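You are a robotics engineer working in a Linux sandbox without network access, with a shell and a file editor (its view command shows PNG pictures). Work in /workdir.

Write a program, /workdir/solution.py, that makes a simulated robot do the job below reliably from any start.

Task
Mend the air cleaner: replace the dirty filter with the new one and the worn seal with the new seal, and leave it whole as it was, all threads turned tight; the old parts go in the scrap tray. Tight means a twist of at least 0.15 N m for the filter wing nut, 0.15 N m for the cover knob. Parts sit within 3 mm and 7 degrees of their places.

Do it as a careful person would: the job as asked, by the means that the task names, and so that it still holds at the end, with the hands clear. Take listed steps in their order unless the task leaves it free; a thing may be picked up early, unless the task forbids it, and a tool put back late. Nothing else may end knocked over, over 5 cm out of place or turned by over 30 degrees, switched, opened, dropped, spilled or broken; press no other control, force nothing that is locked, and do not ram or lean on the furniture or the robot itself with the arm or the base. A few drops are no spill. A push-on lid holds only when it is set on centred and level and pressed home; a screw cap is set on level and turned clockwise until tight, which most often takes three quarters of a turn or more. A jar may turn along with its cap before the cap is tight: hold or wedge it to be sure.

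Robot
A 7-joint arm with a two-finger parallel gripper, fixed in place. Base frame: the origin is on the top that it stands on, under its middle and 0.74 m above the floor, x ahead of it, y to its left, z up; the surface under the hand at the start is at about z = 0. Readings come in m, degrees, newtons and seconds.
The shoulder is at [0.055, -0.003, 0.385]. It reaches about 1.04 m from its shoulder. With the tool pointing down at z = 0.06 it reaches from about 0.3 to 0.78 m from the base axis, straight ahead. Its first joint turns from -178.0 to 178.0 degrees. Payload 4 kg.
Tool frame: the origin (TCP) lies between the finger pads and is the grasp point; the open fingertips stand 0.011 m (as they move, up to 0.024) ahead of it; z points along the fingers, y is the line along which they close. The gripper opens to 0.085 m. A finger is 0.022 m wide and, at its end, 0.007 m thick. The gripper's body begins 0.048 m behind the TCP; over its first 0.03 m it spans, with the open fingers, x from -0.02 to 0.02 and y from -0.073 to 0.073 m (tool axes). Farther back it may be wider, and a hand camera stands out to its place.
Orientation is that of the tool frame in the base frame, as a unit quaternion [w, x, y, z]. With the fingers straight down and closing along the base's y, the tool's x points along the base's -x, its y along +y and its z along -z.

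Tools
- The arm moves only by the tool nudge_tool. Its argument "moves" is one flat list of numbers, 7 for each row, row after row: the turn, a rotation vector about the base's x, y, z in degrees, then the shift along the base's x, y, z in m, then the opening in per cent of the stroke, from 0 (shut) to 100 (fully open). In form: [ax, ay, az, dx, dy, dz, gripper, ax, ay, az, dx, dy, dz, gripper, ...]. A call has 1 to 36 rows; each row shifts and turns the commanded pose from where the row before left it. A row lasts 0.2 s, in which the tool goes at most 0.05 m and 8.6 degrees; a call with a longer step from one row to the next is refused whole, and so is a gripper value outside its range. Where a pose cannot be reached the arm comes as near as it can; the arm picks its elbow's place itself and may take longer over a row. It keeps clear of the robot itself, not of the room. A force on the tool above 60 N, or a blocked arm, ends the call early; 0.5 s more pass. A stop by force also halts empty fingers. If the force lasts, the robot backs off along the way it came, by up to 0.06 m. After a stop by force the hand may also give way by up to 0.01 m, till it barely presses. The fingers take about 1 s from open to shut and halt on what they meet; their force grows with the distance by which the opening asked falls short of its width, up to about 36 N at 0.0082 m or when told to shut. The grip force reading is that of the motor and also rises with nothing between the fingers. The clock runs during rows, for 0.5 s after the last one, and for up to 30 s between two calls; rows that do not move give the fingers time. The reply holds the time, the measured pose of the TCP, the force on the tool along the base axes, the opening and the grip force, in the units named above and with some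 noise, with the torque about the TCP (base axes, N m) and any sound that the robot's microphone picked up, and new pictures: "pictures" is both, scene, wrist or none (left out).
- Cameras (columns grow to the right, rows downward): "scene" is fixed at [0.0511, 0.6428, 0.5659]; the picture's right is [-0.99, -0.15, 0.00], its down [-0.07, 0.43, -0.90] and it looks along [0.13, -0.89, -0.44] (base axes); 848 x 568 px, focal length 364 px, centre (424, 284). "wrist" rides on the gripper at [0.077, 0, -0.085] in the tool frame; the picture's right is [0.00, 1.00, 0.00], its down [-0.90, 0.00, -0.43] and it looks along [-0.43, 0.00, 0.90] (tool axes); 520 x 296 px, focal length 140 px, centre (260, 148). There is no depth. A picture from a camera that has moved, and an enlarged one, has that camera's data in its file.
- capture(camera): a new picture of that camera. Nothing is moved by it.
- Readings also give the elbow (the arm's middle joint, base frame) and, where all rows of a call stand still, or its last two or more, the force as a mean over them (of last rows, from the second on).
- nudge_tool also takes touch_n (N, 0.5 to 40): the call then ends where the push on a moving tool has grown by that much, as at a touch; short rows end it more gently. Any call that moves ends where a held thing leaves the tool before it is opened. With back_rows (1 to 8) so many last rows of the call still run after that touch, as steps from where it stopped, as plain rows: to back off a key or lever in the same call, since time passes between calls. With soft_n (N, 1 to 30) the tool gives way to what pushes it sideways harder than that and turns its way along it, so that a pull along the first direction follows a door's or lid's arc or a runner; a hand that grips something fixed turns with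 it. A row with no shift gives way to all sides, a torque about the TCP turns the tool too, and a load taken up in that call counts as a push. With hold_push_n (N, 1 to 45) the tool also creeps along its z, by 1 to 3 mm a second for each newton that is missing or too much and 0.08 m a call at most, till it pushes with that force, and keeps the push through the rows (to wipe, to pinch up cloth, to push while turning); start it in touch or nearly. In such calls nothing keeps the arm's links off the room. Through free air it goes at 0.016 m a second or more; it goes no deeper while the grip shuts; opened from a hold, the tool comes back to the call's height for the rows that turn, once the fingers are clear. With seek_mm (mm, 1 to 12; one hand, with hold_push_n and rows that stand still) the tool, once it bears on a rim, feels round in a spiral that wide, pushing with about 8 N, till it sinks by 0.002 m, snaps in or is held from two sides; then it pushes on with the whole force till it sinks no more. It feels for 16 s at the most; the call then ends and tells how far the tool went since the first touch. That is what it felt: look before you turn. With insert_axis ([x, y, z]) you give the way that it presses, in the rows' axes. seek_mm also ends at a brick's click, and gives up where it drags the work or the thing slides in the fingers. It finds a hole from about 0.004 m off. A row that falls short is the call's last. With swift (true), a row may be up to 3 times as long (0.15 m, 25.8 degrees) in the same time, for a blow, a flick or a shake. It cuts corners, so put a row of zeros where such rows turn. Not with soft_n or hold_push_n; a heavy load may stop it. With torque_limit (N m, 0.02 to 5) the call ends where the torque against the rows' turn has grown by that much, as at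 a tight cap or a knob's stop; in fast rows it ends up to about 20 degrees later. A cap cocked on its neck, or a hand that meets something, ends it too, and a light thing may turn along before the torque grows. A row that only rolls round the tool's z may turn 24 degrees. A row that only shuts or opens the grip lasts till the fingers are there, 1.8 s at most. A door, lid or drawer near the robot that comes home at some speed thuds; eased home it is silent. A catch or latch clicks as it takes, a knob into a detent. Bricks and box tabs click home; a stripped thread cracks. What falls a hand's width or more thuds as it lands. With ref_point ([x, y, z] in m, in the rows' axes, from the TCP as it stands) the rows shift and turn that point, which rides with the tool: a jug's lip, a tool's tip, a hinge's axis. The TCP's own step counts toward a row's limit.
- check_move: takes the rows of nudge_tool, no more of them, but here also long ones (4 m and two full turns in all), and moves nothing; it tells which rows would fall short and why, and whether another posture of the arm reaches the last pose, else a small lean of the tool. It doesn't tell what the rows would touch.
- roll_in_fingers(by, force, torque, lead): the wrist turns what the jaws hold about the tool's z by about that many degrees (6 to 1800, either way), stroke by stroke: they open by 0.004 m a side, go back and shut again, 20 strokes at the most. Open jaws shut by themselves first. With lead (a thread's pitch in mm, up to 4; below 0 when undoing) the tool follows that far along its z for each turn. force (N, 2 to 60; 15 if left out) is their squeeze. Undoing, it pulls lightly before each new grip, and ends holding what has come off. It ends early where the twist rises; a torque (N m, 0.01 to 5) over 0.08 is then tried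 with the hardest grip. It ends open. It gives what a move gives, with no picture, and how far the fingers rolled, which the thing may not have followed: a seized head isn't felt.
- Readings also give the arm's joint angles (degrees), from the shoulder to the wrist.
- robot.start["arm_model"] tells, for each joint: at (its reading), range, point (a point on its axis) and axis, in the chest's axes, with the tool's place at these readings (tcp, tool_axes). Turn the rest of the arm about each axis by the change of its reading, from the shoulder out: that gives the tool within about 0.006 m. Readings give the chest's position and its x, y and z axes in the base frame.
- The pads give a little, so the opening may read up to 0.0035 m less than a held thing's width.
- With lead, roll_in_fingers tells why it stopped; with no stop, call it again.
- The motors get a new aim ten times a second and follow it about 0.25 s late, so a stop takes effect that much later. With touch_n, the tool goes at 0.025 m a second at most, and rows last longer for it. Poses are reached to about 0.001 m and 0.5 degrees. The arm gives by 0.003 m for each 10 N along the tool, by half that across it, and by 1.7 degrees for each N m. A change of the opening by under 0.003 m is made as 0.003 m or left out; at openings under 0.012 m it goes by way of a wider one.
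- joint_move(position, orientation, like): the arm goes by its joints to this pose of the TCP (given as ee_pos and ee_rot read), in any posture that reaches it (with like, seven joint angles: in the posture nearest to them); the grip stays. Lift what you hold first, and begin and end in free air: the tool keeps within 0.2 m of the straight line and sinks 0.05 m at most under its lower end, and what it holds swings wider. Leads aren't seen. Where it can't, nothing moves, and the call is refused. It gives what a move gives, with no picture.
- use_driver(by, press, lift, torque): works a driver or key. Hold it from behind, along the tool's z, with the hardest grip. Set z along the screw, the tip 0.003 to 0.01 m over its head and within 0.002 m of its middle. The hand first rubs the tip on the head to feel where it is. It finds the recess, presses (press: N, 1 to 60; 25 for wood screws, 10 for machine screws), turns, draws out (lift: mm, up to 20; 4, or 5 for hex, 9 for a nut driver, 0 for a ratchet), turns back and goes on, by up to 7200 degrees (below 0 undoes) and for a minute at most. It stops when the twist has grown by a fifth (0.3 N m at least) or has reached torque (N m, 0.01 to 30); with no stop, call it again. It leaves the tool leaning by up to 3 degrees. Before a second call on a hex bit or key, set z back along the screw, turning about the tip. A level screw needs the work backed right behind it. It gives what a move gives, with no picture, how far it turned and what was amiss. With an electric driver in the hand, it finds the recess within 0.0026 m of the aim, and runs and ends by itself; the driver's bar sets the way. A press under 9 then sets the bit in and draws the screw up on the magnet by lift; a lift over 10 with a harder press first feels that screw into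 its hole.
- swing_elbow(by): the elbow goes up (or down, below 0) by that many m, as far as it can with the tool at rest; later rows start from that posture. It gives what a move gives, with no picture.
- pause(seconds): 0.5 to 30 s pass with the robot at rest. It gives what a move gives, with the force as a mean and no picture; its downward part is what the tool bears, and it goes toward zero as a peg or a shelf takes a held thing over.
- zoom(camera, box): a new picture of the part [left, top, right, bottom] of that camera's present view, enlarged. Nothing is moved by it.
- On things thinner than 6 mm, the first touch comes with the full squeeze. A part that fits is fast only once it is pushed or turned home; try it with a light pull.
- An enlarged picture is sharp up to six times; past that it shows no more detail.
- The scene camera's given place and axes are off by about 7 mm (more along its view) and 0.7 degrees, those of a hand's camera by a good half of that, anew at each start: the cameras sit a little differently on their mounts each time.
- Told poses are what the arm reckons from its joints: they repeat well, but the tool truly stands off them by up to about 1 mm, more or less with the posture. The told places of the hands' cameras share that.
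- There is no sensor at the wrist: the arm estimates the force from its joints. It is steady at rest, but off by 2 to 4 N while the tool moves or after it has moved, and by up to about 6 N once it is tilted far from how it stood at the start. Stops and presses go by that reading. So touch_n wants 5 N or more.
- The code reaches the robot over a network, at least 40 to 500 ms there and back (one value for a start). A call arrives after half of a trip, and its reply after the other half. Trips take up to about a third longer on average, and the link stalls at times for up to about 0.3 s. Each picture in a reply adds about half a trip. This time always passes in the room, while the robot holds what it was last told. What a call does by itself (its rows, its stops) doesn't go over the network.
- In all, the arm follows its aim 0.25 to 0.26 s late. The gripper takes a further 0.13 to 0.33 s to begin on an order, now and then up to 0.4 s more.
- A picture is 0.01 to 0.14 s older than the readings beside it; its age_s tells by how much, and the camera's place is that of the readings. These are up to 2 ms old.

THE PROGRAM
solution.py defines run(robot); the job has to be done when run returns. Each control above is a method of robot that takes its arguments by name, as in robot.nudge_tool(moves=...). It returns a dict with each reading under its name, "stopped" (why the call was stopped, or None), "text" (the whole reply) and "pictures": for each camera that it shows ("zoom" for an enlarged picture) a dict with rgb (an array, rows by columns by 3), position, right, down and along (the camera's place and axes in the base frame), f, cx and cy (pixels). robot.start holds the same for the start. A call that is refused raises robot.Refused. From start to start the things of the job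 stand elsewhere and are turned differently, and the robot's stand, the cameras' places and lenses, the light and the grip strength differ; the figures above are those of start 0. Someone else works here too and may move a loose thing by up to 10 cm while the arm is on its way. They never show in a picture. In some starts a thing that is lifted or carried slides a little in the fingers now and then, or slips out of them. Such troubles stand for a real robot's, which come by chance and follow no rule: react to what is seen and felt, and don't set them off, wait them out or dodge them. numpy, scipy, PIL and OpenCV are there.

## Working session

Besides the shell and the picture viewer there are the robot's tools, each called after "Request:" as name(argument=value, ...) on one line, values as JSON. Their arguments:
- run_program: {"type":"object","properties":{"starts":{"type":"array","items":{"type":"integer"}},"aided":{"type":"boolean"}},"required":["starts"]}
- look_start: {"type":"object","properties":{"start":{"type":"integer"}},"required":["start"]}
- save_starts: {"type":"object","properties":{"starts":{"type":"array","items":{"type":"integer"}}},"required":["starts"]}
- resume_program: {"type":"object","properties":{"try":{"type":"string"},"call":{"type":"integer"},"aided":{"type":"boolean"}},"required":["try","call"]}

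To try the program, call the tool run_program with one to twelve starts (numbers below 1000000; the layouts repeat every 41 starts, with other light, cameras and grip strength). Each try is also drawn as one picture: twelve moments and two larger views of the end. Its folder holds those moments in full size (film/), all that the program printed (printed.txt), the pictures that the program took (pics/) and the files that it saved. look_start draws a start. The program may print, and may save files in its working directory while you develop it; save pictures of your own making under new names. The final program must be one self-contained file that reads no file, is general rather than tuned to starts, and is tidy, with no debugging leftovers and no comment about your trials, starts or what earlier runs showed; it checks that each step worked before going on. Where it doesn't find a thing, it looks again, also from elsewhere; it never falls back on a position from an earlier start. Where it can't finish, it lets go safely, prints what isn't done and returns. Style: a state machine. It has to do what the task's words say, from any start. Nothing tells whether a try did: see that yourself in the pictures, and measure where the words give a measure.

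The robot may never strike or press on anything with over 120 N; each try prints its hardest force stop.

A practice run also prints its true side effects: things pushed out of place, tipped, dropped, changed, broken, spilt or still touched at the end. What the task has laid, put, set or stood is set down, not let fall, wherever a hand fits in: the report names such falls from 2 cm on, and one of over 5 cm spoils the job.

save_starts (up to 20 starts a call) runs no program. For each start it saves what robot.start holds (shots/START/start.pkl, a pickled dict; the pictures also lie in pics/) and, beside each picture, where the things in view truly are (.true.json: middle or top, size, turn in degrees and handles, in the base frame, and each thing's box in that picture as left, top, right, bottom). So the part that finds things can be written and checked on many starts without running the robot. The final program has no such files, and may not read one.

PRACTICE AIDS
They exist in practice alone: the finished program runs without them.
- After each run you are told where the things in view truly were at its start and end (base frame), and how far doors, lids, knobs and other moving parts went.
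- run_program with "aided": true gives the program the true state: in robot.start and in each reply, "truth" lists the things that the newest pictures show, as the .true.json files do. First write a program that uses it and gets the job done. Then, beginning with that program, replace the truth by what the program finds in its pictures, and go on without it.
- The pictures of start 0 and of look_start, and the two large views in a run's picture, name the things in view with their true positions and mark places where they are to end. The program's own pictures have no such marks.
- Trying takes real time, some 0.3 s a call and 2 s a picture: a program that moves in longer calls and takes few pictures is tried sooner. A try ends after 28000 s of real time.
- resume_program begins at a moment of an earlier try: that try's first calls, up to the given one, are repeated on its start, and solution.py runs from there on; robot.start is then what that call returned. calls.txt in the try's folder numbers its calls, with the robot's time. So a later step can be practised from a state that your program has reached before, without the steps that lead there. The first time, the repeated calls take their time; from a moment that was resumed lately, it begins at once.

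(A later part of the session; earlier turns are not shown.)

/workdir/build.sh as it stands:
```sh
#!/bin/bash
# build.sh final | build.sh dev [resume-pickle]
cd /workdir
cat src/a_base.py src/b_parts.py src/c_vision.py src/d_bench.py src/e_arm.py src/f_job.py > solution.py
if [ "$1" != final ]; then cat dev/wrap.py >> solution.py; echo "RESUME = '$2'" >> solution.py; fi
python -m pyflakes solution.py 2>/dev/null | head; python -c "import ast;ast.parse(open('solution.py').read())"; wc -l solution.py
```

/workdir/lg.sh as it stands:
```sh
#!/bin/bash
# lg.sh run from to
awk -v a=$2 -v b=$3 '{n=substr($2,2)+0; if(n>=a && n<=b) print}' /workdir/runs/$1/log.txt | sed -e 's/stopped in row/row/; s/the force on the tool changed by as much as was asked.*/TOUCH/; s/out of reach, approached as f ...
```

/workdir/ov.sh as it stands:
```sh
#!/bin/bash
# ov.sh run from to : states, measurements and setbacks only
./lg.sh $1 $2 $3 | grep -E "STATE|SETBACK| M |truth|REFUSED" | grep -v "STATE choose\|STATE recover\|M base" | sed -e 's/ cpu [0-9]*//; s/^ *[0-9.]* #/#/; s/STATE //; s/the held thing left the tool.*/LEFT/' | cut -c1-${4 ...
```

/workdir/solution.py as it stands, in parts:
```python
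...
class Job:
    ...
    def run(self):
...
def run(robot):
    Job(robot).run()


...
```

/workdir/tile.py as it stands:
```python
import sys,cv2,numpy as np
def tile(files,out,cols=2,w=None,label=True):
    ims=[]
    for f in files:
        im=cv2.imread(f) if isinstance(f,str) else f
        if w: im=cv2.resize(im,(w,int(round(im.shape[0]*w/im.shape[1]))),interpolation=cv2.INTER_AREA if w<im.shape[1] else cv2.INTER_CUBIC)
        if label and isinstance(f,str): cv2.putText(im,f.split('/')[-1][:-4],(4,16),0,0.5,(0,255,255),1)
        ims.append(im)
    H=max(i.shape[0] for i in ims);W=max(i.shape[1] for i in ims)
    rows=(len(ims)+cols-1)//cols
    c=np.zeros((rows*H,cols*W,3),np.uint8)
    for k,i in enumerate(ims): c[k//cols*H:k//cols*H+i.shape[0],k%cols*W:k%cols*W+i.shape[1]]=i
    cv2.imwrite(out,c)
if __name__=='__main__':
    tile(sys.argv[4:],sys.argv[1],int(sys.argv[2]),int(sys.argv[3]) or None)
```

Request:
resume_program(try="060_start305", call=404, aided=true)

```text
start 305: the program ran to its end; ended at 1621 s after 333 calls; force stops 0; side effects: none; picture: runs/062_start305/film.png
truly, at the start (base frame, m): air cleaner base middle [0.567, -0.257, 0.069], turned -95.0 degrees; new seal middle [0.712, -0.591, 0.005], turned 127.0 degrees; new filter middle [0.826, -0.41, 0.024], turned 40.0 degrees; air cleaner cover middle [0.567, -0.257, 0.079], turned -95.0 degrees; cover knob middle [0.567, -0.257, 0.139], turned -95.0 degrees; scrap tray top [0.396, -0.085, 0.004], turned -45.0 degrees; air cleaner leaflet middle [0.714, 0.018, 0.133], turned -61.0 degrees; scrap tray middle [0.396, -0.085, 0.015], turned -45.0 degrees
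truly, at the end (base frame, m): air cleaner base middle [0.566, -0.256, 0.069], turned -95.0 degrees; air cleaner cover middle [0.566, -0.256, 0.079], turned -96.0 degrees; cover knob middle [0.566, -0.256, 0.139], turned 11.0 degrees; dirty filter middle [0.427, -0.116, 0.028], turned -104.0 degrees; worn seal middle [0.378, -0.067, 0.009], turned -159.0 degrees; scrap tray top [0.396, -0.085, 0.004], turned -45.0 degrees; scrap tray middle [0.396, -0.085, 0.015], turned -45.0 degrees; air cleaner leaflet middle [0.714, 0.018, 0.133], turned -61.0 degrees
t920 #437 lay_aside wing nut - the fingers have lost their hold
The air cleaner is mended.
```

```bash
cd /workdir; ./ov.sh 062_start305 404 560 120 | grep -v "M spot"; ./lg.sh 062_start305 420 437 | grep -E " n | P " | cut -c1-135
```

```text
#404 find wing nut
#413 M fallen wing nut mid [394.1 -415.3 9.5] tilt 90 sure 0.78 levels [0.0] TRUE [-1.1 1.3 -0.5] tilt 90
#417 M fallen wing nut mid [393.7 -413.5 9.5] tilt 90 sure 0.54 levels [0.0] TRUE [-0.7 -0.5 -0.5] tilt 90
#417 rescue wing nut
#428 lay_aside wing nut
#437 SETBACK lay_aside Setback the fingers have lost their hold
#438 truth [0.337, -0.401, 0.009] 92 [-0.002, 0.021] stud [ 0.5682 -0.2563 0. ]
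#439 lay_aside wing nut
#449 find wing nut
#456 M fallen wing nut mid [337.6 -388.6 9.5] tilt 90 sure 0.70 levels [0.0] TRUE [-1.6 0.6 -0.5] tilt 90
#461 M fallen wing nut mid [337.0 -386.5 9.5] tilt 90 sure 0.62 levels [0.0] TRUE [-1.0 -1.5 -0.5] tilt 90
#461 rescue wing nut
#462 tip_up wing nut
#472 find wing nut
#480 M fallen wing nut mid [363.3 -386.1 8.5] tilt 0 sure 0.69 levels [0.0] TRUE [-1.3 0.1 0.5] tilt 0
#484 M fallen wing nut mid [362.9 -384.7 8.5] tilt 0 sure 0.68 levels [0.0] TRUE [-0.9 -1.3 0.5] tilt 0
#484 look_ahead wing nut
#489 pick_up wing nut
#490 rescue wing nut
#499 lay_aside wing nut
#508 find wing nut
#517 M fallen wing nut mid [339.6 -391.0 8.5] tilt 0 sure 0.73 levels [0.0] TRUE [-0.6 1.0 0.5] tilt 0
#522 M fallen wing nut mid [339.1 -389.6 8.5] tilt 0 sure 0.72 levels [0.0] TRUE [-0.1 -0.4 0.5] tilt 0
#522 look_ahead wing nut
#525 pick_up wing nut
#531 M wing nut [339.6 -389.9 0.0] d[-0.0 1.2] yaw -69 sure 0.80 TRUE [-0.6 -0.1 0.5] tilt 0
#536 M held wing nut d[-0.4 -0.3 0.0] pitch -0.0 sure 0.89 TRUE [0.2 1.3 0.0] tilt 0
#536 fit wing nut
#541 M held wing nut d[0.0 0.1 -0.6] pitch 0.0 sure 0.82 TRUE [0.1 -0.9 -0.4] tilt 0
#553 tighten wing nut
#555 M twist -0.12 wound 360
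#559 M twist -0.04 wound 540
 866.8 #420 n 3 [377.8 -305.4 189.9] yaw -81.0 lean 30.2 F [-2.5, 0.7, 1.6] T 0.19 w 41.6 ff 0 j 25 69 11 -120 
 874.4 #421 n 34 [387.2 -422.7 289.8] yaw 41.9 lean 45.2 F [-1.6, 1.7, -0.7] T -0.33 w 41.6 ff 0 j -76 21 78 85 
 876.2 #422 n 5 [388.3 -421.8 188.2] yaw 42.0 lean 45.1 F [-0.1, 0.2, 1.2] T 0.02 w 41.6 ff 0 j -71 25 69 90 
 883.3 #424 n 15 [388.0 -421.9 63.9] yaw 41.6 lean 45.1 F [0.9, 3.5, 1.5] T -0.01 w 41.6 ff 0 j -10 -33 64 137 
 885.0 #425 n 4 [388.0 -422.1 53.6] yaw 41.5 lean 45.0 F [0.8, 2.5, 2.4] T 0.06 w 41.6 ff 0 j -10 -33 63 138 
 887.4 #426 n 8 {'tn': 6} [387.4 -421.9 26.1] yaw 41.5 lean 45.0 F [1.4, 1.0, 2.5] T 0.2 w 41.6 ff 0 j -9 -35 63 140 
 889.1 #427 n 1 [387.4 -422.0 26.5] yaw 41.5 lean 45.0 F [1.2, 1.2, 2.6] T 0.18 w 16.8 ff 28 j -9 -35 63 140 
 892.4 #428 n 12 {'tn': 10} [387.2 -422.0 56.6] yaw 41.5 lean 45.0 F [-0.3, 1.4, -0.8] T -0.27 w 16.8 ff 28 j -9 -34 64 138 
 892.4 #429 P [339.5 -390.6 26.7] rel -31 lean 45 cost 0.11
 897.5 #430 n 14 [387.8 -422.2 296.6] yaw 41.5 lean 45.0 F [0.8, -0.2, -0.6] T -0.08 w 16.8 ff 28 j -9 -33 83 123 
 902.9 #431 n 23 [327.2 -363.9 150.7] yaw -21.6 lean -0.1 F [-1.1, 2.5, 1.2] T 0.1 w 16.8 ff 28 j 21 -22 39 52 
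 908.4 #432 n 23 [340.0 -390.1 78.8] yaw -84.9 lean 45.0 F [-3.6, 1.6, 3.7] T 0.27 w 16.8 ff 28 j 7 -43 -45 -13 
 909.9 #433 n 3 [339.1 -390.1 76.5] yaw -85.0 lean 44.9 F [-3.1, 1.4, 3.6] T 0.27 w 16.8 ff 28 j 7 -42 -45 -14 
 911.5 #434 n 4 [339.2 -390.3 61.9] yaw -84.9 lean 45.0 F [-3.2, 1.0, 4.0] T 0.39 w 16.8 ff 28 j 6 -42 -47 -15 
 916.7 #435 n 26 {'tn': 6} [340.0 -390.7 26.0] yaw -85.1 lean 45.2 F [-4.2, 0.2, 4.0] T 0.41 w 16.4 ff 28 j 6 -40 -50 -18 row 22: TOUCH
 918.4 #436 n 8 {'tn': 6} [340.8 -391.1 29.2] yaw -85.0 lean 45.0 F [-3.7, 2.2, 11.1] T 0.34 w 9.1 ff 28 j 6 -40 -50 -18 row 5: TOUCH
```

```bash
cd /workdir; cp -r src dev/src_v7; ./build.sh dev; cat >> solution.py <<'E'
NDROPS = (3, 5)
def _report(job):
    import io
    buf = io.StringIO()
    try:
        with contextlib.redirect_stdout(buf): job.run()
    except Exception: print(traceback.format_exc()[-600:])
    lines = buf.getvalue().splitlines(); sb = [l for l in lines if l.startswith("SETBACK") and "lost their hold" not in l]
    print("\n".join([l[8:] for l in sb[:3]] + ["patience left %d" % job.patience] + [l for l in lines if l.startswith("Not done")][:1] + lines[-1:]))
E
```

```text
2189 solution.py
```

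Request:
run_program(starts=[246,247,248,249,250,251,253,254,255,256], aided=true)

```text
start 246: the program ran to its end; ended at 1648 s after 856 calls; force stops 0; side effects: none; picture: runs/063_start246/film.png
truly, at the start (base frame, m): air cleaner base middle [0.548, -0.338, 0.069], turned -85.0 degrees; new seal middle [0.861, -0.509, 0.005], turned -123.0 degrees; new filter middle [0.816, -0.404, 0.024], turned -158.0 degrees; air cleaner cover middle [0.548, -0.338, 0.079], turned -85.0 degrees; cover knob middle [0.548, -0.338, 0.139], turned -85.0 degrees; scrap tray top [0.396, -0.085, 0.004], turned -45.0 degrees; air cleaner leaflet middle [0.776, -0.094, 0.133], turned -52.0 degrees; scrap tray middle [0.396, -0.085, 0.015], turned -45.0 degrees
truly, at the end (base frame, m): air cleaner base middle [0.544, -0.337, 0.069], turned -85.0 degrees; air cleaner cover middle [0.543, -0.338, 0.079], turned 73.0 degrees; cover knob middle [0.544, -0.337, 0.139], turned 12.0 degrees; dirty filter middle [0.428, -0.117, 0.028], turned -82.0 degrees; worn seal middle [0.375, -0.062, 0.009], turned -133.0 degrees; scrap tray top [0.396, -0.085, 0.004], turned -45.0 degrees; scrap tray middle [0.396, -0.085, 0.015], turned -45.0 degrees; air cleaner leaflet middle [0.776, -0.094, 0.133], turned -52.0 degrees
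patience left 15
The air cleaner is mended.

start 247: the program ran to its end; ended at 1187 s after 641 calls; force stops 0; side effects: none; picture: runs/063_start247/film.png
truly, at the start (base frame, m): air cleaner base middle [0.221, -0.435, 0.069], turned -58.0 degrees; new seal middle [0.339, -0.714, 0.005], turned -31.0 degrees; new filter middle [0.207, -0.607, 0.024], turned -58.0 degrees; air cleaner cover middle [0.221, -0.435, 0.079], turned -58.0 degrees; cover knob middle [0.221, -0.435, 0.139], turned -58.0 degrees; scrap tray top [0.22, -0.19, 0.004], turned -90.0 degrees
truly, at the end (base frame, m): air cleaner base middle [0.221, -0.433, 0.069], turned -58.0 degrees; air cleaner cover middle [0.222, -0.433, 0.079], turned -59.0 degrees; cover knob middle [0.221, -0.433, 0.139], turned 69.0 degrees; dirty filter middle [0.24, -0.233, 0.028], turned -40.0 degrees; worn seal middle [0.22, -0.161, 0.009], turned -75.0 degrees; scrap tray top [0.22, -0.19, 0.004], turned -90.0 degrees; scrap tray middle [0.22, -0.19, 0.015], turned -90.0 degrees; air cleaner leaflet middle [0.5, -0.519, 0.133], turned -94.0 degrees
patience left 20
The air cleaner is mended.

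start 248: the program ran to its end; ended at 1182 s after 613 calls; force stops 0; side effects: none; picture: runs/063_start248/film.png
truly, at the start (base frame, m): air cleaner base middle [0.502, -0.225, 0.069], turned -67.0 degrees; new seal middle [0.677, -0.317, 0.005], turned -108.0 degrees; new filter middle [0.561, -0.43, 0.024], turned -93.0 degrees; air cleaner cover middle [0.502, -0.225, 0.079], turned -67.0 degrees; cover knob middle [0.502, -0.225, 0.139], turned -67.0 degrees; scrap tray top [0.361, -0.049, 0.004], turned -45.0 degrees
truly, at the end (base frame, m): air cleaner base middle [0.501, -0.226, 0.069], turned -68.0 degrees; air cleaner cover middle [0.501, -0.226, 0.079], turned -66.0 degrees; cover knob middle [0.501, -0.226, 0.139], turned 80.0 degrees; dirty filter middle [0.406, -0.066, 0.028], turned -55.0 degrees; worn seal middle [0.326, -0.014, 0.009], turned -89.0 degrees; scrap tray top [0.361, -0.049, 0.004], turned -45.0 degrees; scrap tray middle [0.361, -0.049, 0.015], turned -45.0 degrees; air cleaner leaflet middle [0.773, -0.054, 0.133], turned -33.0 degrees
t604 #311 check worn seal - the worn seal is not where it was set down
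patience left 20
The air cleaner is mended.

start 249: the program ran to its end; ended at 855 s after 520 calls; force stops 0; side effects: none; picture: runs/063_start249/film.png
truly, at the start (base frame, m): air cleaner base middle [0.133, 0.45, 0.069], turned 68.0 degrees; new seal middle [0.262, 0.546, 0.005], turned 151.0 degrees; new filter middle [0.367, 0.345, 0.024], turned -76.0 degrees; air cleaner cover middle [0.133, 0.45, 0.079], turned 68.0 degrees; cover knob middle [0.133, 0.45, 0.139], turned 68.0 degrees; scrap tray top [0.014, 0.255, 0.004], turned 45.0 degrees
truly, at the end (base frame, m): air cleaner base middle [0.133, 0.45, 0.069], turned 68.0 degrees; new seal middle [0.262, 0.546, 0.005], turned 151.0 degrees; new filter middle [0.367, 0.345, 0.024], turned -76.0 degrees; air cleaner cover middle [0.374, 0.489, 0.049], turned -171.0 degrees; filter wing nut middle [0.27, 0.41, 0.009], turned 40.0 degrees; cover knob middle [0.24, 0.3, 0.012], turned 130.0 degrees; dirty filter middle [0.034, 0.302, 0.028], turned 67.0 degrees; worn seal middle [0.133, 0.45, 0.035], turned 68.0 degrees; scrap tray top [0.014, 0.255, 0.004], turned 45.0 degrees; scrap tray middle [0.014, 0.255, 0.015], turned 45.0 degrees
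t584 #310 lift_off worn seal - the worn seal is not to be seen on the clean
t676 #381 find worn seal - the worn seal is not to be found
t765 #451 find worn seal - the worn seal is not to be found
patience left 0
Not done: the worn seal is not put in the scrap tray.
Stopped by: the worn seal is not to be found

start 250: the program ran to its end; ended at 1205 s after 596 calls; force stops 0; side effects: none; picture: runs/063_start250/film.png
truly, at the start (base frame, m): air cleaner base middle [0.444, -0.382, 0.069], turned -59.0 degrees; new seal middle [0.772, -0.266, 0.005], turned -94.0 degrees; new filter middle [0.681, -0.307, 0.024], turned -34.0 degrees; air cleaner cover middle [0.444, -0.382, 0.079], turned -59.0 degrees; cover knob middle [0.444, -0.382, 0.139], turned -59.0 degrees; scrap tray top [0.396, -0.085, 0.004], turned -45.0 degrees
truly, at the end (base frame, m): air cleaner base middle [0.442, -0.38, 0.069], turned -58.0 degrees; air cleaner cover middle [0.442, -0.38, 0.079], turned -56.0 degrees; cover knob middle [0.442, -0.38, 0.139], turned 124.0 degrees; dirty filter middle [0.428, -0.116, 0.028], turned -46.0 degrees; worn seal middle [0.379, -0.067, 0.009], turned -55.0 degrees; scrap tray top [0.396, -0.085, 0.004], turned -45.0 degrees; scrap tray middle [0.396, -0.085, 0.015], turned -45.0 degrees
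patience left 21
The air cleaner is mended.

start 251: the program ran to its end; ended at 1647 s after 797 calls; force stops 0; side effects: none; picture: runs/063_start251/film.png
truly, at the start (base frame, m): air cleaner base middle [0.544, -0.29, 0.069], turned -39.0 degrees; new seal middle [0.444, -0.429, 0.005], turned -160.0 degrees; new filter middle [0.585, -0.565, 0.024], turned 162.0 degrees; air cleaner cover middle [0.544, -0.29, 0.079], turned -39.0 degrees; cover knob middle [0.544, -0.29, 0.139], turned -39.0 degrees; scrap tray top [0.361, -0.12, 0.004], turned -45.0 degrees; air cleaner leaflet middle [0.718, -0.111, 0.133], turned -65.0 degrees; scrap tray middle [0.361, -0.12, 0.015], turned -45.0 degrees
truly, at the end (base frame, m): air cleaner base middle [0.541, -0.293, 0.069], turned -16.0 degrees; air cleaner cover middle [0.54, -0.293, 0.079], turned -26.0 degrees; cover knob middle [0.541, -0.293, 0.139], turned 103.0 degrees; dirty filter middle [0.377, -0.166, 0.028], turned 2.0 degrees; worn seal middle [0.342, -0.102, 0.009], turned -80.0 degrees; air cleaner leaflet middle [0.718, -0.111, 0.133], turned -65.0 degrees; scrap tray middle [0.361, -0.12, 0.015], turned -45.0 degrees
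t291 #132 set_down knob - the knob does not sit in the fingers
patience left 15
The air cleaner is mended.

start 253: the program ran to its end; ended at 1340 s after 697 calls; force stops 0; side effects: none; picture: runs/063_start253/film.png
truly, at the start (base frame, m): air cleaner base middle [0.382, -0.326, 0.069], turned 30.0 degrees; new seal middle [0.744, -0.432, 0.005], turned -164.0 degrees; new filter middle [0.664, -0.375, 0.024], turned -146.0 degrees; air cleaner cover middle [0.382, -0.326, 0.079], turned 30.0 degrees; cover knob middle [0.382, -0.326, 0.139], turned 30.0 degrees; scrap tray top [0.396, -0.085, 0.004], turned -45.0 degrees
truly, at the end (base frame, m): air cleaner base middle [0.382, -0.326, 0.069], turned 30.0 degrees; air cleaner cover middle [0.382, -0.326, 0.079], turned 28.0 degrees; cover knob middle [0.382, -0.326, 0.139], turned 128.0 degrees; dirty filter middle [0.428, -0.115, 0.028], turned 43.0 degrees; worn seal middle [0.378, -0.065, 0.009], turned 34.0 degrees; scrap tray top [0.396, -0.085, 0.004], turned -45.0 degrees; scrap tray middle [0.396, -0.085, 0.015], turned -45.0 degrees
patience left 20
The air cleaner is mended.

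start 254: the program ran to its end; ended at 1645 s after 717 calls; force stops 0; side effects: none; picture: runs/063_start254/film.png
truly, at the start (base frame, m): air cleaner base middle [0.237, 0.59, 0.069], turned -81.0 degrees; new seal middle [0.287, 0.262, 0.005], turned -171.0 degrees; new filter middle [0.101, 0.433, 0.024], turned -140.0 degrees; air cleaner cover middle [0.237, 0.59, 0.079], turned -81.0 degrees; cover knob middle [0.237, 0.59, 0.139], turned -81.0 degrees; scrap tray top [0.516, 0.629, 0.004], turned -135.0 degrees; air cleaner leaflet middle [0.484, 0.207, 0.133], turned -134.0 degrees
truly, at the end (base frame, m): air cleaner base middle [0.238, 0.59, 0.069], turned -81.0 degrees; air cleaner cover middle [0.238, 0.59, 0.079], turned -64.0 degrees; cover knob middle [0.238, 0.59, 0.139], turned 75.0 degrees; dirty filter middle [0.475, 0.614, 0.028], turned -98.0 degrees; worn seal middle [0.538, 0.65, 0.009], turned -116.0 degrees; scrap tray top [0.517, 0.63, 0.004], turned -135.0 degrees; scrap tray middle [0.517, 0.63, 0.015], turned -135.0 degrees
t888 #386 press new filter - the new filter does not go home
t1206 #516 press cover - the cover does not go home
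t1229 #528 press cover - the cover does not go home
patience left 17
The air cleaner is mended.

start 255: the program ran to its end; ended at 706 s after 349 calls; force stops 0; side effects: none; picture: runs/063_start255/film.png
truly, at the start (base frame, m): air cleaner base middle [0.459, 0.238, 0.069], turned -87.0 degrees; new seal middle [0.643, 0.224, 0.005], turned 54.0 degrees; new filter middle [0.791, 0.313, 0.024], turned -162.0 degrees; air cleaner cover middle [0.459, 0.238, 0.079], turned -87.0 degrees; cover knob middle [0.459, 0.238, 0.139], turned -87.0 degrees; scrap tray top [0.19, 0.22, 0.004], turned 0.0 degrees; air cleaner leaflet middle [0.418, 0.505, 0.133], turned -19.0 degrees; scrap tray middle [0.19, 0.22, 0.015], turned 0.0 degrees
truly, at the end (base frame, m): air cleaner base middle [0.458, 0.238, 0.069], turned -87.0 degrees; new seal middle [0.643, 0.224, 0.005], turned 54.0 degrees; new filter middle [0.791, 0.313, 0.024], turned -162.0 degrees; air cleaner cover middle [0.458, 0.238, 0.079], turned -87.0 degrees; cover knob middle [0.465, 0.169, 0.021], turned 21.0 degrees; scrap tray top [0.19, 0.22, 0.004], turned 0.0 degrees; air cleaner leaflet middle [0.418, 0.505, 0.133], turned -19.0 degrees; scrap tray middle [0.19, 0.22, 0.015], turned 0.0 degrees
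t280 #135 rescue knob - there is no room to take the knob
t312 #152 rescue knob - there is no room to take the knob
t348 #170 rescue knob - there is no room to take the knob
patience left -1
Not done: the knob is not set aside.
Stopped by: there is no room to take the knob

start 256: the program ran to its end; ended at 1002 s after 571 calls; force stops 0; side effects: none; picture: runs/063_start256/film.png
truly, at the start (base frame, m): air cleaner base middle [0.562, -0.238, 0.069], turned -8.0 degrees; new seal middle [0.65, -0.402, 0.005], turned 178.0 degrees; new filter middle [0.603, -0.53, 0.024], turned 92.0 degrees; air cleaner cover middle [0.562, -0.238, 0.079], turned -8.0 degrees; cover knob middle [0.562, -0.238, 0.139], turned -8.0 degrees; scrap tray top [0.325, -0.085, 0.004], turned -45.0 degrees; air cleaner leaflet middle [0.69, -0.014, 0.133], turned -42.0 degrees; scrap tray middle [0.325, -0.085, 0.015], turned -45.0 degrees
truly, at the end (base frame, m): air cleaner base middle [0.562, -0.238, 0.069], turned -7.0 degrees; new seal middle [0.65, -0.402, 0.005], turned 178.0 degrees; new filter middle [0.603, -0.53, 0.024], turned 92.0 degrees; air cleaner cover middle [0.371, -0.321, 0.049], turned -28.0 degrees; filter wing nut middle [0.43, -0.46, 0.009], turned -73.0 degrees; cover knob middle [0.521, -0.39, 0.012], turned 45.0 degrees; dirty filter middle [0.37, -0.101, 0.028], turned -16.0 degrees; worn seal middle [0.562, -0.238, 0.035], turned -7.0 degrees; scrap tray top [0.325, -0.085, 0.004], turned -45.0 degrees; scrap tray middle [0.325, -0.085, 0.015], turned -45.0 degrees; air cleaner leaflet middle [0.69, -0.014, 0.133], turned -42.0 degrees
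t622 #316 lift_off worn seal - the worn seal is not to be seen on the clean
t751 #403 find worn seal - the worn seal is not to be found
t871 #483 find worn seal - the worn seal is not to be found
patience left 0
Not done: the worn seal is not put in the scrap tray.
Stopped by: the worn seal is not to be found
```

```bash
cd /workdir; ./ov.sh 063_start249 290 325 130; ./ov.sh 063_start256 296 330 130; python tile.py view/a.jpg 3 500 $(ls runs/063_start249/m0310_* | head -3) $(ls runs/063_start256/m0316_* | head -3)
```

```text
#295 check dirty filter
#296 M dirty filter [33.7 301.9 4.0] d[-0.0 -0.0] yaw -3 sure 0.83 TRUE [0.3 0.1 -0.0] tilt 0
#301 M tray [14.0 258.0 0.0] yaw 45 score 0.93
#301 look_ahead worn seal
#305 M tray [16.0 256.0 0.0] yaw 45 score 0.93
#305 lift_off worn seal
#310 M worn seal [132.5 450.7 30.0] d[-0.4 0.2] yaw -3 sure 0.00 TRUE [0.5 -0.7 0.0] tilt 0
#310 M worn seal [132.8 450.7 45.0] d[-0.1 0.2] yaw 3 sure 0.00 TRUE [0.2 -0.7 -15.0] tilt 0
#310 M fallen worn seal mid [132.5 450.7 35.0] tilt 0 sure 0.00 levels [30.0 45.0] TRUE [0.5 -0.7 0.0] tilt 0
#310 SETBACK lift_off Setback the worn seal is not to be seen on the cleaner
#311 truth [0.133, 0.45, 0.035] 0 [0.03, 0.04] stud [0.1329 0.4505 0. ]
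#312 find worn seal
#315 M worn seal [132.5 450.9 30.0] d[-0.5 0.4] yaw 2 sure 0.00 TRUE [0.5 -0.9 0.0] tilt 0
#315 M worn seal [133.0 450.5 45.0] d[0.0 0.0] yaw 0 sure 0.00 TRUE [0.0 -0.5 -15.0] tilt 0
#315 M fallen worn seal mid [132.5 450.9 35.0] tilt 0 sure 0.00 levels [30.0 45.0] TRUE [0.5 -0.9 0.0] tilt 0
#317 M fallen worn seal mid [132.5 450.9 35.0] tilt 0 sure 0.00 levels [30.0 50.0 100.0] TRUE [0.5 -0.9 0.0] tilt 0
#320 M spot worn seal [75.6 206.2] 0.25 [133.1 450.6] 0.13 [81.3 603.0] 0.08 TRUE [0.133, 0.45, 0.035]
#324 M fallen worn seal mid [277.0 401.5 5.0] tilt 0 sure 0.00 levels [0.0 17.0] TRUE [-144.0 48.5 30.0] tilt 0
#297 M held dirty filter d[0.0 0.2 0.5] pitch 0.0 sure 0.93 TRUE [-0.8 -0.2 0.7] tilt 0
#302 check dirty filter
#303 M dirty filter [369.9 -102.1 4.0] d[-0.1 -0.4] yaw -2 sure 0.91 TRUE [0.1 1.1 -0.0] tilt 0
#308 M tray [326.0 -86.0 0.0] yaw 135 score 0.98
#308 look_ahead worn seal
#311 M tray [324.0 -84.0 0.0] yaw 135 score 0.99
#311 lift_off worn seal
#316 M worn seal [562.5 -238.1 30.0] d[0.1 0.5] yaw 0 sure 0.00 TRUE [-0.5 0.1 0.0] tilt 0
#316 M worn seal [562.7 -238.4 45.0] d[0.3 0.1] yaw -17 sure 0.00 TRUE [-0.7 0.4 -15.0] tilt 0
#316 M fallen worn seal mid [562.5 -238.1 35.0] tilt 0 sure 0.00 levels [30.0 45.0] TRUE [-0.5 0.1 0.0] tilt 0
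#316 SETBACK lift_off Setback the worn seal is not to be seen on the cleaner
#317 truth [0.562, -0.238, 0.035] 0 [0.03, 0.04] stud [ 0.5624 -0.2385 0. ]
#318 find worn seal
#321 M worn seal [562.6 -237.8 30.0] d[0.2 0.7] yaw 2 sure 0.00 TRUE [-0.6 -0.2 0.0] tilt 0
#321 M worn seal [562.9 -238.4 45.0] d[0.5 0.2] yaw -0 sure 0.00 TRUE [-0.9 0.4 -15.0] tilt 0
#321 M fallen worn seal mid [562.6 -237.8 35.0] tilt 0 sure 0.00 levels [30.0 45.0] TRUE [-0.6 -0.2 0.0] tilt 0
#323 M fallen worn seal mid [562.5 -238.1 35.0] tilt 0 sure 0.00 levels [30.0 50.0 100.0] TRUE [-0.5 0.1 0.0] tilt 0
#326 M spot worn seal [539.5 -8.4] 0.15 [562.5 -238.4] 0.12 [740.8 -189.5] 0.06 TRUE [0.562, -0.238, 0.035]
```

View /workdir/view/a.jpg

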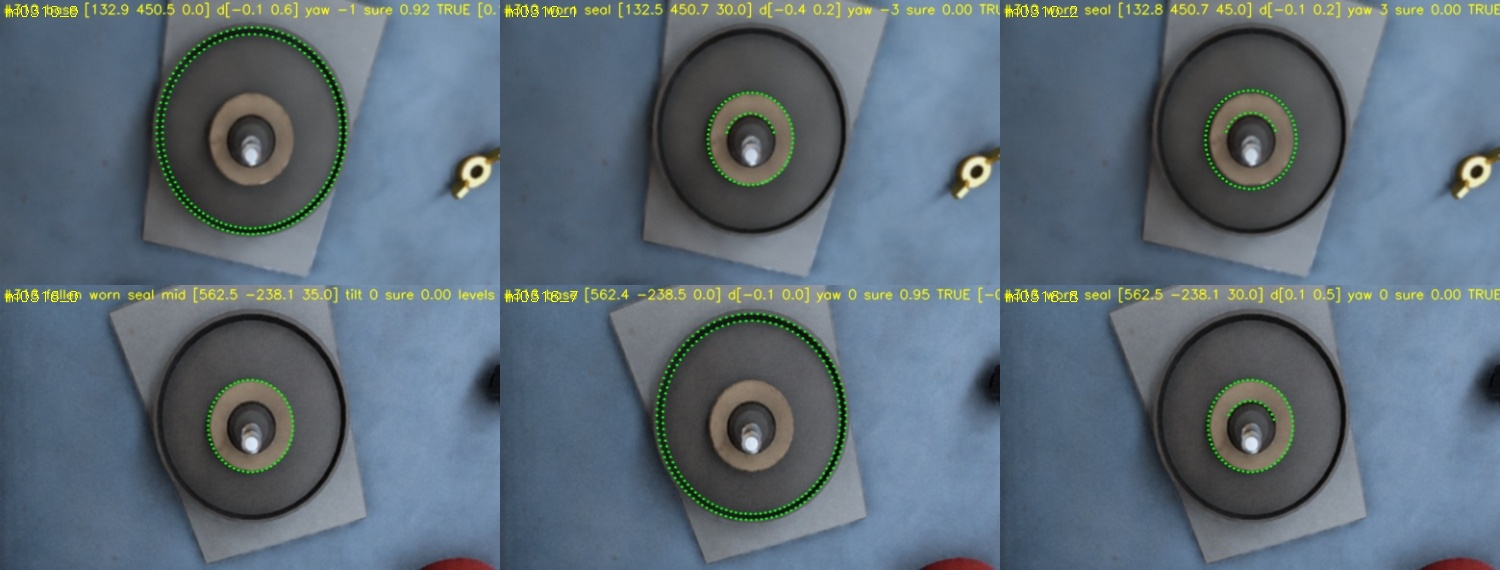

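```bash
cd /workdir; ls; ls src dev | head -120; wc -l src/*; ls runs/063_start249 | head -80
```

```text
build.sh
dev
layouts.txt
lg.sh
ov.sh
pics
runs
shots
solution.py
src
start0
tile.py
view
dev:
cal0.py
cal1.py
chroma.py
drops.py
ed.py
exp.sh
exp1.py
exp_nut1.py
final_060.py
lay.py
lib1.py
looks.py
many.py
meas.py
mk.sh
off.py
ov.py
p1.py
p10.py
p11.py
p12.py
p13.py
p14.py
p15.py
p16.py
p17.py
p18.py
p19.py
p2.py
p3.py
p4.py
p5.py
p6.py
p7.py
p8.py
p9.py
prof.py
src_v1
src_v2
src_v3
src_v4
src_v5
src_v6
src_v7
t_f.py
t_fit.py
t_g.py
t_h.py
t_knob.py
t_lead.py
t_m.py
t_nut.py
t_nut2.py
t_r.py
t_sur.py
top.py
vis0.py
vis1.py
wrap.py
wrap_note.txt
x_drop.py
x_flip.py
x_press.py
x_press2.py
x_press3.py
x_seal.py
x_seat.py
xlib.py

src:
a_base.py
b_parts.py
c_vision.py
d_bench.py
e_arm.py
f_job.py
  149 src/a_base.py
  127 src/b_parts.py
  417 src/c_vision.py
  219 src/d_bench.py
  226 src/e_arm.py
  894 src/f_job.py
 2032 total
calls.txt
fallen_154.pkl
fallen_158.pkl
fallen_189.pkl
fallen_310.pkl
fallen_315.pkl
fallen_317.pkl
fallen_324.pkl
fallen_362.pkl
fallen_366.pkl
fallen_370.pkl
fallen_374.pkl
fallen_377.pkl
fallen_381.pkl
fallen_387.pkl
fallen_389.pkl
fallen_396.pkl
fallen_432.pkl
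fallen_435.pkl
fallen_438.pkl
fallen_442.pkl
fallen_446.pkl
fallen_451.pkl
fallen_456.pkl
fallen_458.pkl
fallen_465.pkl
fallen_501.pkl
fallen_505.pkl
fallen_509.pkl
fallen_513.pkl
fallen_517.pkl
film
film.png
held_112_4.pkl
held_261_4.pkl
held_289_8.pkl
log.txt
m0023_0.jpg
m0048_1.jpg
m0048_2.jpg
m0048_3.jpg
m0112_4.jpg
m0119_5.jpg
m0128_6.jpg
m0128_7.jpg
m0154_8.jpg
m0158_9.jpg
m0189_0.jpg
m0200_1.jpg
m0200_2.jpg
m0200_3.jpg
m0261_4.jpg
m0267_5.jpg
m0277_6.jpg
m0277_7.jpg
m0289_8.jpg
m0296_9.jpg
m0310_0.jpg
m0310_1.jpg
m0310_2.jpg
m0310_3.jpg
m0315_4.jpg
m0315_5.jpg
m0315_6.jpg
m0317_7.jpg
m0324_8.jpg
m0362_9.jpg
m0366_0.jpg
m0370_1.jpg
m0374_2.jpg
m0377_3.jpg
m0381_4.jpg
m0387_5.jpg
m0387_6.jpg
m0387_7.jpg
m0389_8.jpg
m0396_9.jpg
m0432_0.jpg
m0435_1.jpg
m0438_2.jpg
```

```bash
cd /workdir; cat src/a_base.py src/b_parts.py
```

```text
"""Service the air cleaner: swap its filter and seal, then close it up tight.

Lengths are in metres, angles in degrees, poses in the robot's base frame.  A part's own frame has
its origin in the middle of its underside and z along its bore.
"""
import contextlib
import copy
import dataclasses
import functools
import itertools
import math
from enum import Enum, auto

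import cv2
import numpy as np
from scipy import ndimage
from scipy.optimize import least_squares
from scipy.spatial.transform import Rotation

UP = np.array([0.0, 0.0, 1.0])


class Setback(Exception):
    """A step did not work out; the state machine may try it again."""


# ---------------------------------------------------------------------------------------------
# Geometry
# ---------------------------------------------------------------------------------------------

def rot_z(angle):
    c, s = math.cos(math.radians(angle)), math.sin(math.radians(angle))
    return np.array([[c, -s, 0], [s, c, 0], [0, 0, 1]])


def rot_y(angle):
    c, s = math.cos(math.radians(angle)), math.sin(math.radians(angle))
    return np.array([[c, 0, s], [0, 1, 0], [-s, 0, c]])


def wrap(angle, period=360):
    return (angle + period / 2) % period - period / 2


def at_height(point, z):
    return np.array([point[0], point[1], z])


def apart(a, b):
    """Horizontal distance."""
    return math.hypot(a[0] - b[0], a[1] - b[1])


def azimuth(vector):
    return math.degrees(math.atan2(vector[1], vector[0]))


def circle(radius, z, count=64):
    angle = np.arange(count) * 2 * np.pi / count
    return np.stack([radius * np.cos(angle), radius * np.sin(angle), np.full(count, z)], 1)


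def lathe(*profile):
    """Corner points of a convex solid of revolution with these (radius, z) rings."""
    return np.vstack([circle(radius, z) for radius, z in profile])


def box(xs, ys, zs):
    return np.array(list(itertools.product(xs, ys, zs)), float)


@dataclasses.dataclass
class Pose:
    p: np.ndarray
    R: np.ndarray = dataclasses.field(default_factory=lambda: np.eye(3))

    def __matmul__(self, other):
        return Pose(self.p + self.R @ other.p, self.R @ other.R)

    def inverse(self):
        return Pose(-self.R.T @ self.p, self.R.T)

    def apply(self, points):
        return points @ self.R.T + self.p

    def moved(self, shift):
        return Pose(self.p + shift, self.R)

    @property
    def yaw(self):
        """Heading of the x axis, read off the y axis so that it holds at any lean."""
        side = np.cross(UP, self.R[:, 0]) @ self.R[:, 1]
        y = self.R[:, 1] * (1 if side >= 0 else -1)
        return math.degrees(math.atan2(-y[0], y[1]))

    @property
    def tilt(self):
        return math.degrees(math.acos(np.clip(self.R[2, 2], -1, 1)))


# ---------------------------------------------------------------------------------------------
# The robot's build
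# ---------------------------------------------------------------------------------------------

SHOULDER = np.array([0.06, 0.0, 0.385])
UPPER_ARM, FOREARM, WRIST_TO_TCP = 0.4208, 0.3143, 0.3095
STROKE = 0.085
PAD_HALF_WIDTH, PAD_LENGTH = 0.011, 0.0375


def tool_axes(yaw, lean=0.0):
    """Fingers down with the camera towards `yaw`; a lean swings them that way, the camera up."""
    return rot_z(yaw) @ rot_y(-lean) @ np.diag([1.0, -1.0, -1.0])


def lean_of(pose):
    return math.degrees(math.atan2(pose.R[2, 0], -pose.R[2, 2]))


def bearing(point):
    return azimuth(point - SHOULDER)


def polar(angle, radius, z):
    return at_height(SHOULDER, z) + rot_z(angle)[:, 0] * radius


def fingertip(width):
    """How far the fingertips stand ahead of the TCP at this opening."""
    return math.sqrt(0.0575 ** 2 - (0.037 - (STROKE - width) / 2) ** 2) - 0.033


def finger_boxes(width):
    """The fingers and the front of the gripper as (xs, ys, zs) ranges in the tool frame."""
    half, tip = width / 2, fingertip(width)
    boxes = [((-0.02, 0.02), (-0.05, 0.05), (-0.07, -0.048)),
             ((-0.036, 0.036), (-0.045, 0.045), (-0.11, -0.075))]
    for side in (1, -1):
        boxes += [((-0.011, 0.011), (side * half, side * (half + 0.008)), (tip - PAD_LENGTH, tip)),
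                  ((-0.014, 0.014), (side * half, side * (half + 0.02)), (tip - 0.05, tip - 0.02)),
                  ((-0.019, 0.019), (side * (half + 0.002), side * (half + 0.03)), (-0.07, tip - 0.045)),
                  ((-0.02, 0.02), (side * 0.03, side * 0.073), (-0.095, -0.05))]
    return boxes


WRIST_BOXES = [((0.04, 0.10), (-0.02, 0.02), (-0.125, -0.085)),
               ((-0.055, -0.035), (-0.02, 0.02), (-0.125, -0.087)),
               ((0.0, 0.08), (-0.046, 0.046), (-0.175, -0.145)),
               ((-0.042, 0.042), (-0.042, 0.042), (-0.35, -0.11))]


# ---------------------------------------------------------------------------------------------
# The parts
# ---------------------------------------------------------------------------------------------

SURE = 0.42    # share of an outline that a picture has to bear out


@dataclasses.dataclass(frozen=True, eq=False)
class Part:
    name: str
    radius: float
    height: float
    pieces: tuple              # convex solids that make up its outline
    rings: tuple               # other sharp circles: (radius, z, +1 if the tint is higher inside)
    tint: tuple                # weights of red, green and blue that set it off from its background
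    hue: tuple                 # ranges of ln(R/G) and of ln(G/B) on it
    patch: tuple               # (inner radius, outer radius, z) of the ring that shows this hue
    seat: float = 0.0          # height of its underside when fitted
    grip_width: float = 0.0
    grip_level: float = 0.0    # how far above its underside the fingertips end
    squeeze: float = 0.0       # the opening to ask for when holding it
    leans: tuple = (0,)        # leans of the hand that can work it on the stud, best first
    lead: float = 0.0          # pitch of its thread
    free_run: float = 0.0      # how far above its seat it rests before its thread or push fit takes
    period: float = 0.0        # the turn after which it looks the same, 0 if round
    tilts: tuple = (90,)       # tilts at which it can lie once it has fallen over
    snag: tuple = ()           # height of its lowest point, and its tilt, where it can catch askew on the stud
    mouth: tuple = ()          # radii of a ring within a bore that only its underside has, and of one round it
    evidence: float = SURE     # share of its outline that has to be seen before it counts as found
    shiny: bool = False        # its brightness varies too much to go by
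    dark: bool = False         # it is set off by being dark and grey, not by a tint


def knob_ribs():
    rib = np.vstack([box((0.013,), (-0.003, 0.003), (0.0102, 0.0218)),
                     box((0.0163,), (-0.0013, 0.0013), (0.0102, 0.0218))])
    return tuple(rib @ rot_z(angle).T for angle in np.arange(22.5, 360, 45))


def nut_wings():
    wing = np.array([(x, y, z) for y in (-0.0017, 0.0017) for x, z in
                     ((0.007, 0.002), (0.0095, 0.002), (0.0175, 0.006), (0.0205, 0.0125),
                      (0.018, 0.017), (0.0115, 0.017), (0.007, 0.009))])
    return wing, wing @ rot_z(180).T


def seal(name, tint, hue, squeeze):
    return Part(name, 0.023, 0.010, (lathe((0.023, 0), (0.023, 0.010)),), ((0.0133, 0.010, -1),),
                tint, hue, (0.014, 0.022, 0.008), seat=0.030, grip_width=0.046, grip_level=0.002,
                squeeze=squeeze, leans=(30, 40, 45, 50, 55, -30), free_run=0.015, snag=(0.1, 64), evidence=0.52)


def filter_element(name, hue, **more):
    return Part(name, 0.029, 0.048, (lathe((0.029, 0.045), (0.029, 0.048)),), ((0.0047, 0.048, -1),),
                (1, 0, -1.2), hue, (0.008, 0.027, 0.048), seat=0.040, grip_width=0.058,
                grip_level=0.034, leans=(0, 15, 25, 35, 45, -20), **more)


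TAN = ((0.10, 0.55), (0.15, 0.70))
NEW_SEAL = seal("new seal", (-1, 1.5, -0.5), ((-2.5, -0.25), (0.08, 1.2)), squeeze=0.041)
WORN_SEAL = seal("worn seal", (1, 0, -1.3), TAN, squeeze=0.035)
NEW_FILTER = filter_element("new filter", ((0.40, 1.5), (0.30, 2.5)), free_run=NEW_SEAL.free_run,
                            tilts=(90, 180), mouth=(0.009, 0.02))
DIRTY_FILTER = filter_element("dirty filter", TAN)
NUT = Part("wing nut", 0.020, 0.017,
           (lathe((0.0095, 0), (0.0095, 0.0078), (0.0083, 0.009)), *nut_wings()), (),
           (-1, 2, -1), ((-0.05, 0.55), (0.2, 3.0)), (0.005, 0.010, 0.008), seat=0.088,
           grip_width=0.019, grip_level=0.0017, lead=0.00125, free_run=0.007, period=180,
           tilts=(90, 131, 180), shiny=True)
COVER = Part("cover", 0.0495, 0.098,
             (lathe((0.0497, 0.002), (0.046, 0.080), (0.042, 0.084)),
              lathe((0.020, 0.084), (0.020, 0.097), (0.019, 0.098))), ((0.004, 0.098, -1),),
             (1, -0.7, -0.3), ((0.45, 2.5), (-0.3, 0.55)), (0.026, 0.042, 0.07), seat=0.030,
             grip_width=0.040, grip_level=0.0862, tilts=(92.5, 149, 180), snag=(0.030, 28))
KNOB = Part("knob", 0.016, 0.023,
            (lathe((0.011, 0), (0.011, 0.0093)), lathe((0.0146, 0.0093), (0.0146, 0.022), (0.0137, 0.023)),
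             *knob_ribs()), (),
            (), ((-0.20, 0.30), (-0.20, 0.35)), (0.0, 0.013, 0.020), seat=0.128,
            grip_width=0.030, grip_level=0.008, lead=0.001, free_run=0.0065, period=45,
            tilts=(67, 90, 180), mouth=(0.0018, 0.0075), evidence=0.46, dark=True)
PAN = Part("base", 0.053, 0.040, (), ((0.050, 0.030, 1), (0.051, 0.040, -1)),
           (0.33, 0.33, 0.33), ((-0.20, 0.35), (-0.20, 0.40)), (0.025, 0.058, 0.030))

STUD_TIP, SPIGOT_TOP, SPIGOT_RADIUS = 0.137, 0.05, 0.0135
PLATE_SIZE, PLATE_RADIUS, PLATE_HEIGHT = np.array([0.16, 0.12]), 0.10, 0.008
COVER_SHOULDER, COVER_WALL = 0.084, 0.003
TRAY_SIZE, TRAY_HEIGHT, TRAY_WALL, TRAY_FLOOR = np.array([0.19, 0.14]), 0.03, 0.01, 0.004


@functools.cache
def pinch(width, low, high, lean):
    """The tool pose that centres the pads on the z axis between two heights, fingertips at the lower."""
    axes, tip = tool_axes(0, lean), fingertip(width)
    pad = box(np.linspace(-PAD_HALF_WIDTH, PAD_HALF_WIDTH, 23), (0,),
              np.linspace(tip - PAD_LENGTH, tip, 38)) @ axes.T
    level = low - pad[:, 2].min()
    return Pose(np.array([-pad[pad[:, 2] + level <= max(high, low + 0.005), 0].mean(), 0, level]), axes)


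def grip_on(part, lean):
    """Pose of the tool in the frame of an upright part that it holds with this lean."""
    return pinch(part.grip_width, part.grip_level, part.height, lean)


def waist(part):
    """The point of a part about which it is gripped."""
    return UP * (part.grip_level + part.height) / 2


def envelope(part):
    """Points round a part and across its two ends."""
    return lathe(*itertools.product(part.radius * np.array([1, 0.6, 0.2]), (0, part.height)))[::4]


def whole(part):
    """The part with an outline that holds from any side."""
    pieces = (lathe((part.radius, 0), (part.radius, part.height)),) if len(part.pieces) == 1 else part.pieces
    return dataclasses.replace(part, pieces=pieces, rings=())


def resting(part, place, heading, tilt):
    """The pose of a part that lies on this place with its top tilted towards `heading`."""
    axes = rot_z(heading) @ rot_y(tilt) @ rot_z(90)
    lowest = (np.vstack(whole(part).pieces) @ axes[2]).min()
    return Pose(place - at_height(axes[:, 2] * part.height / 2, lowest), axes)
```

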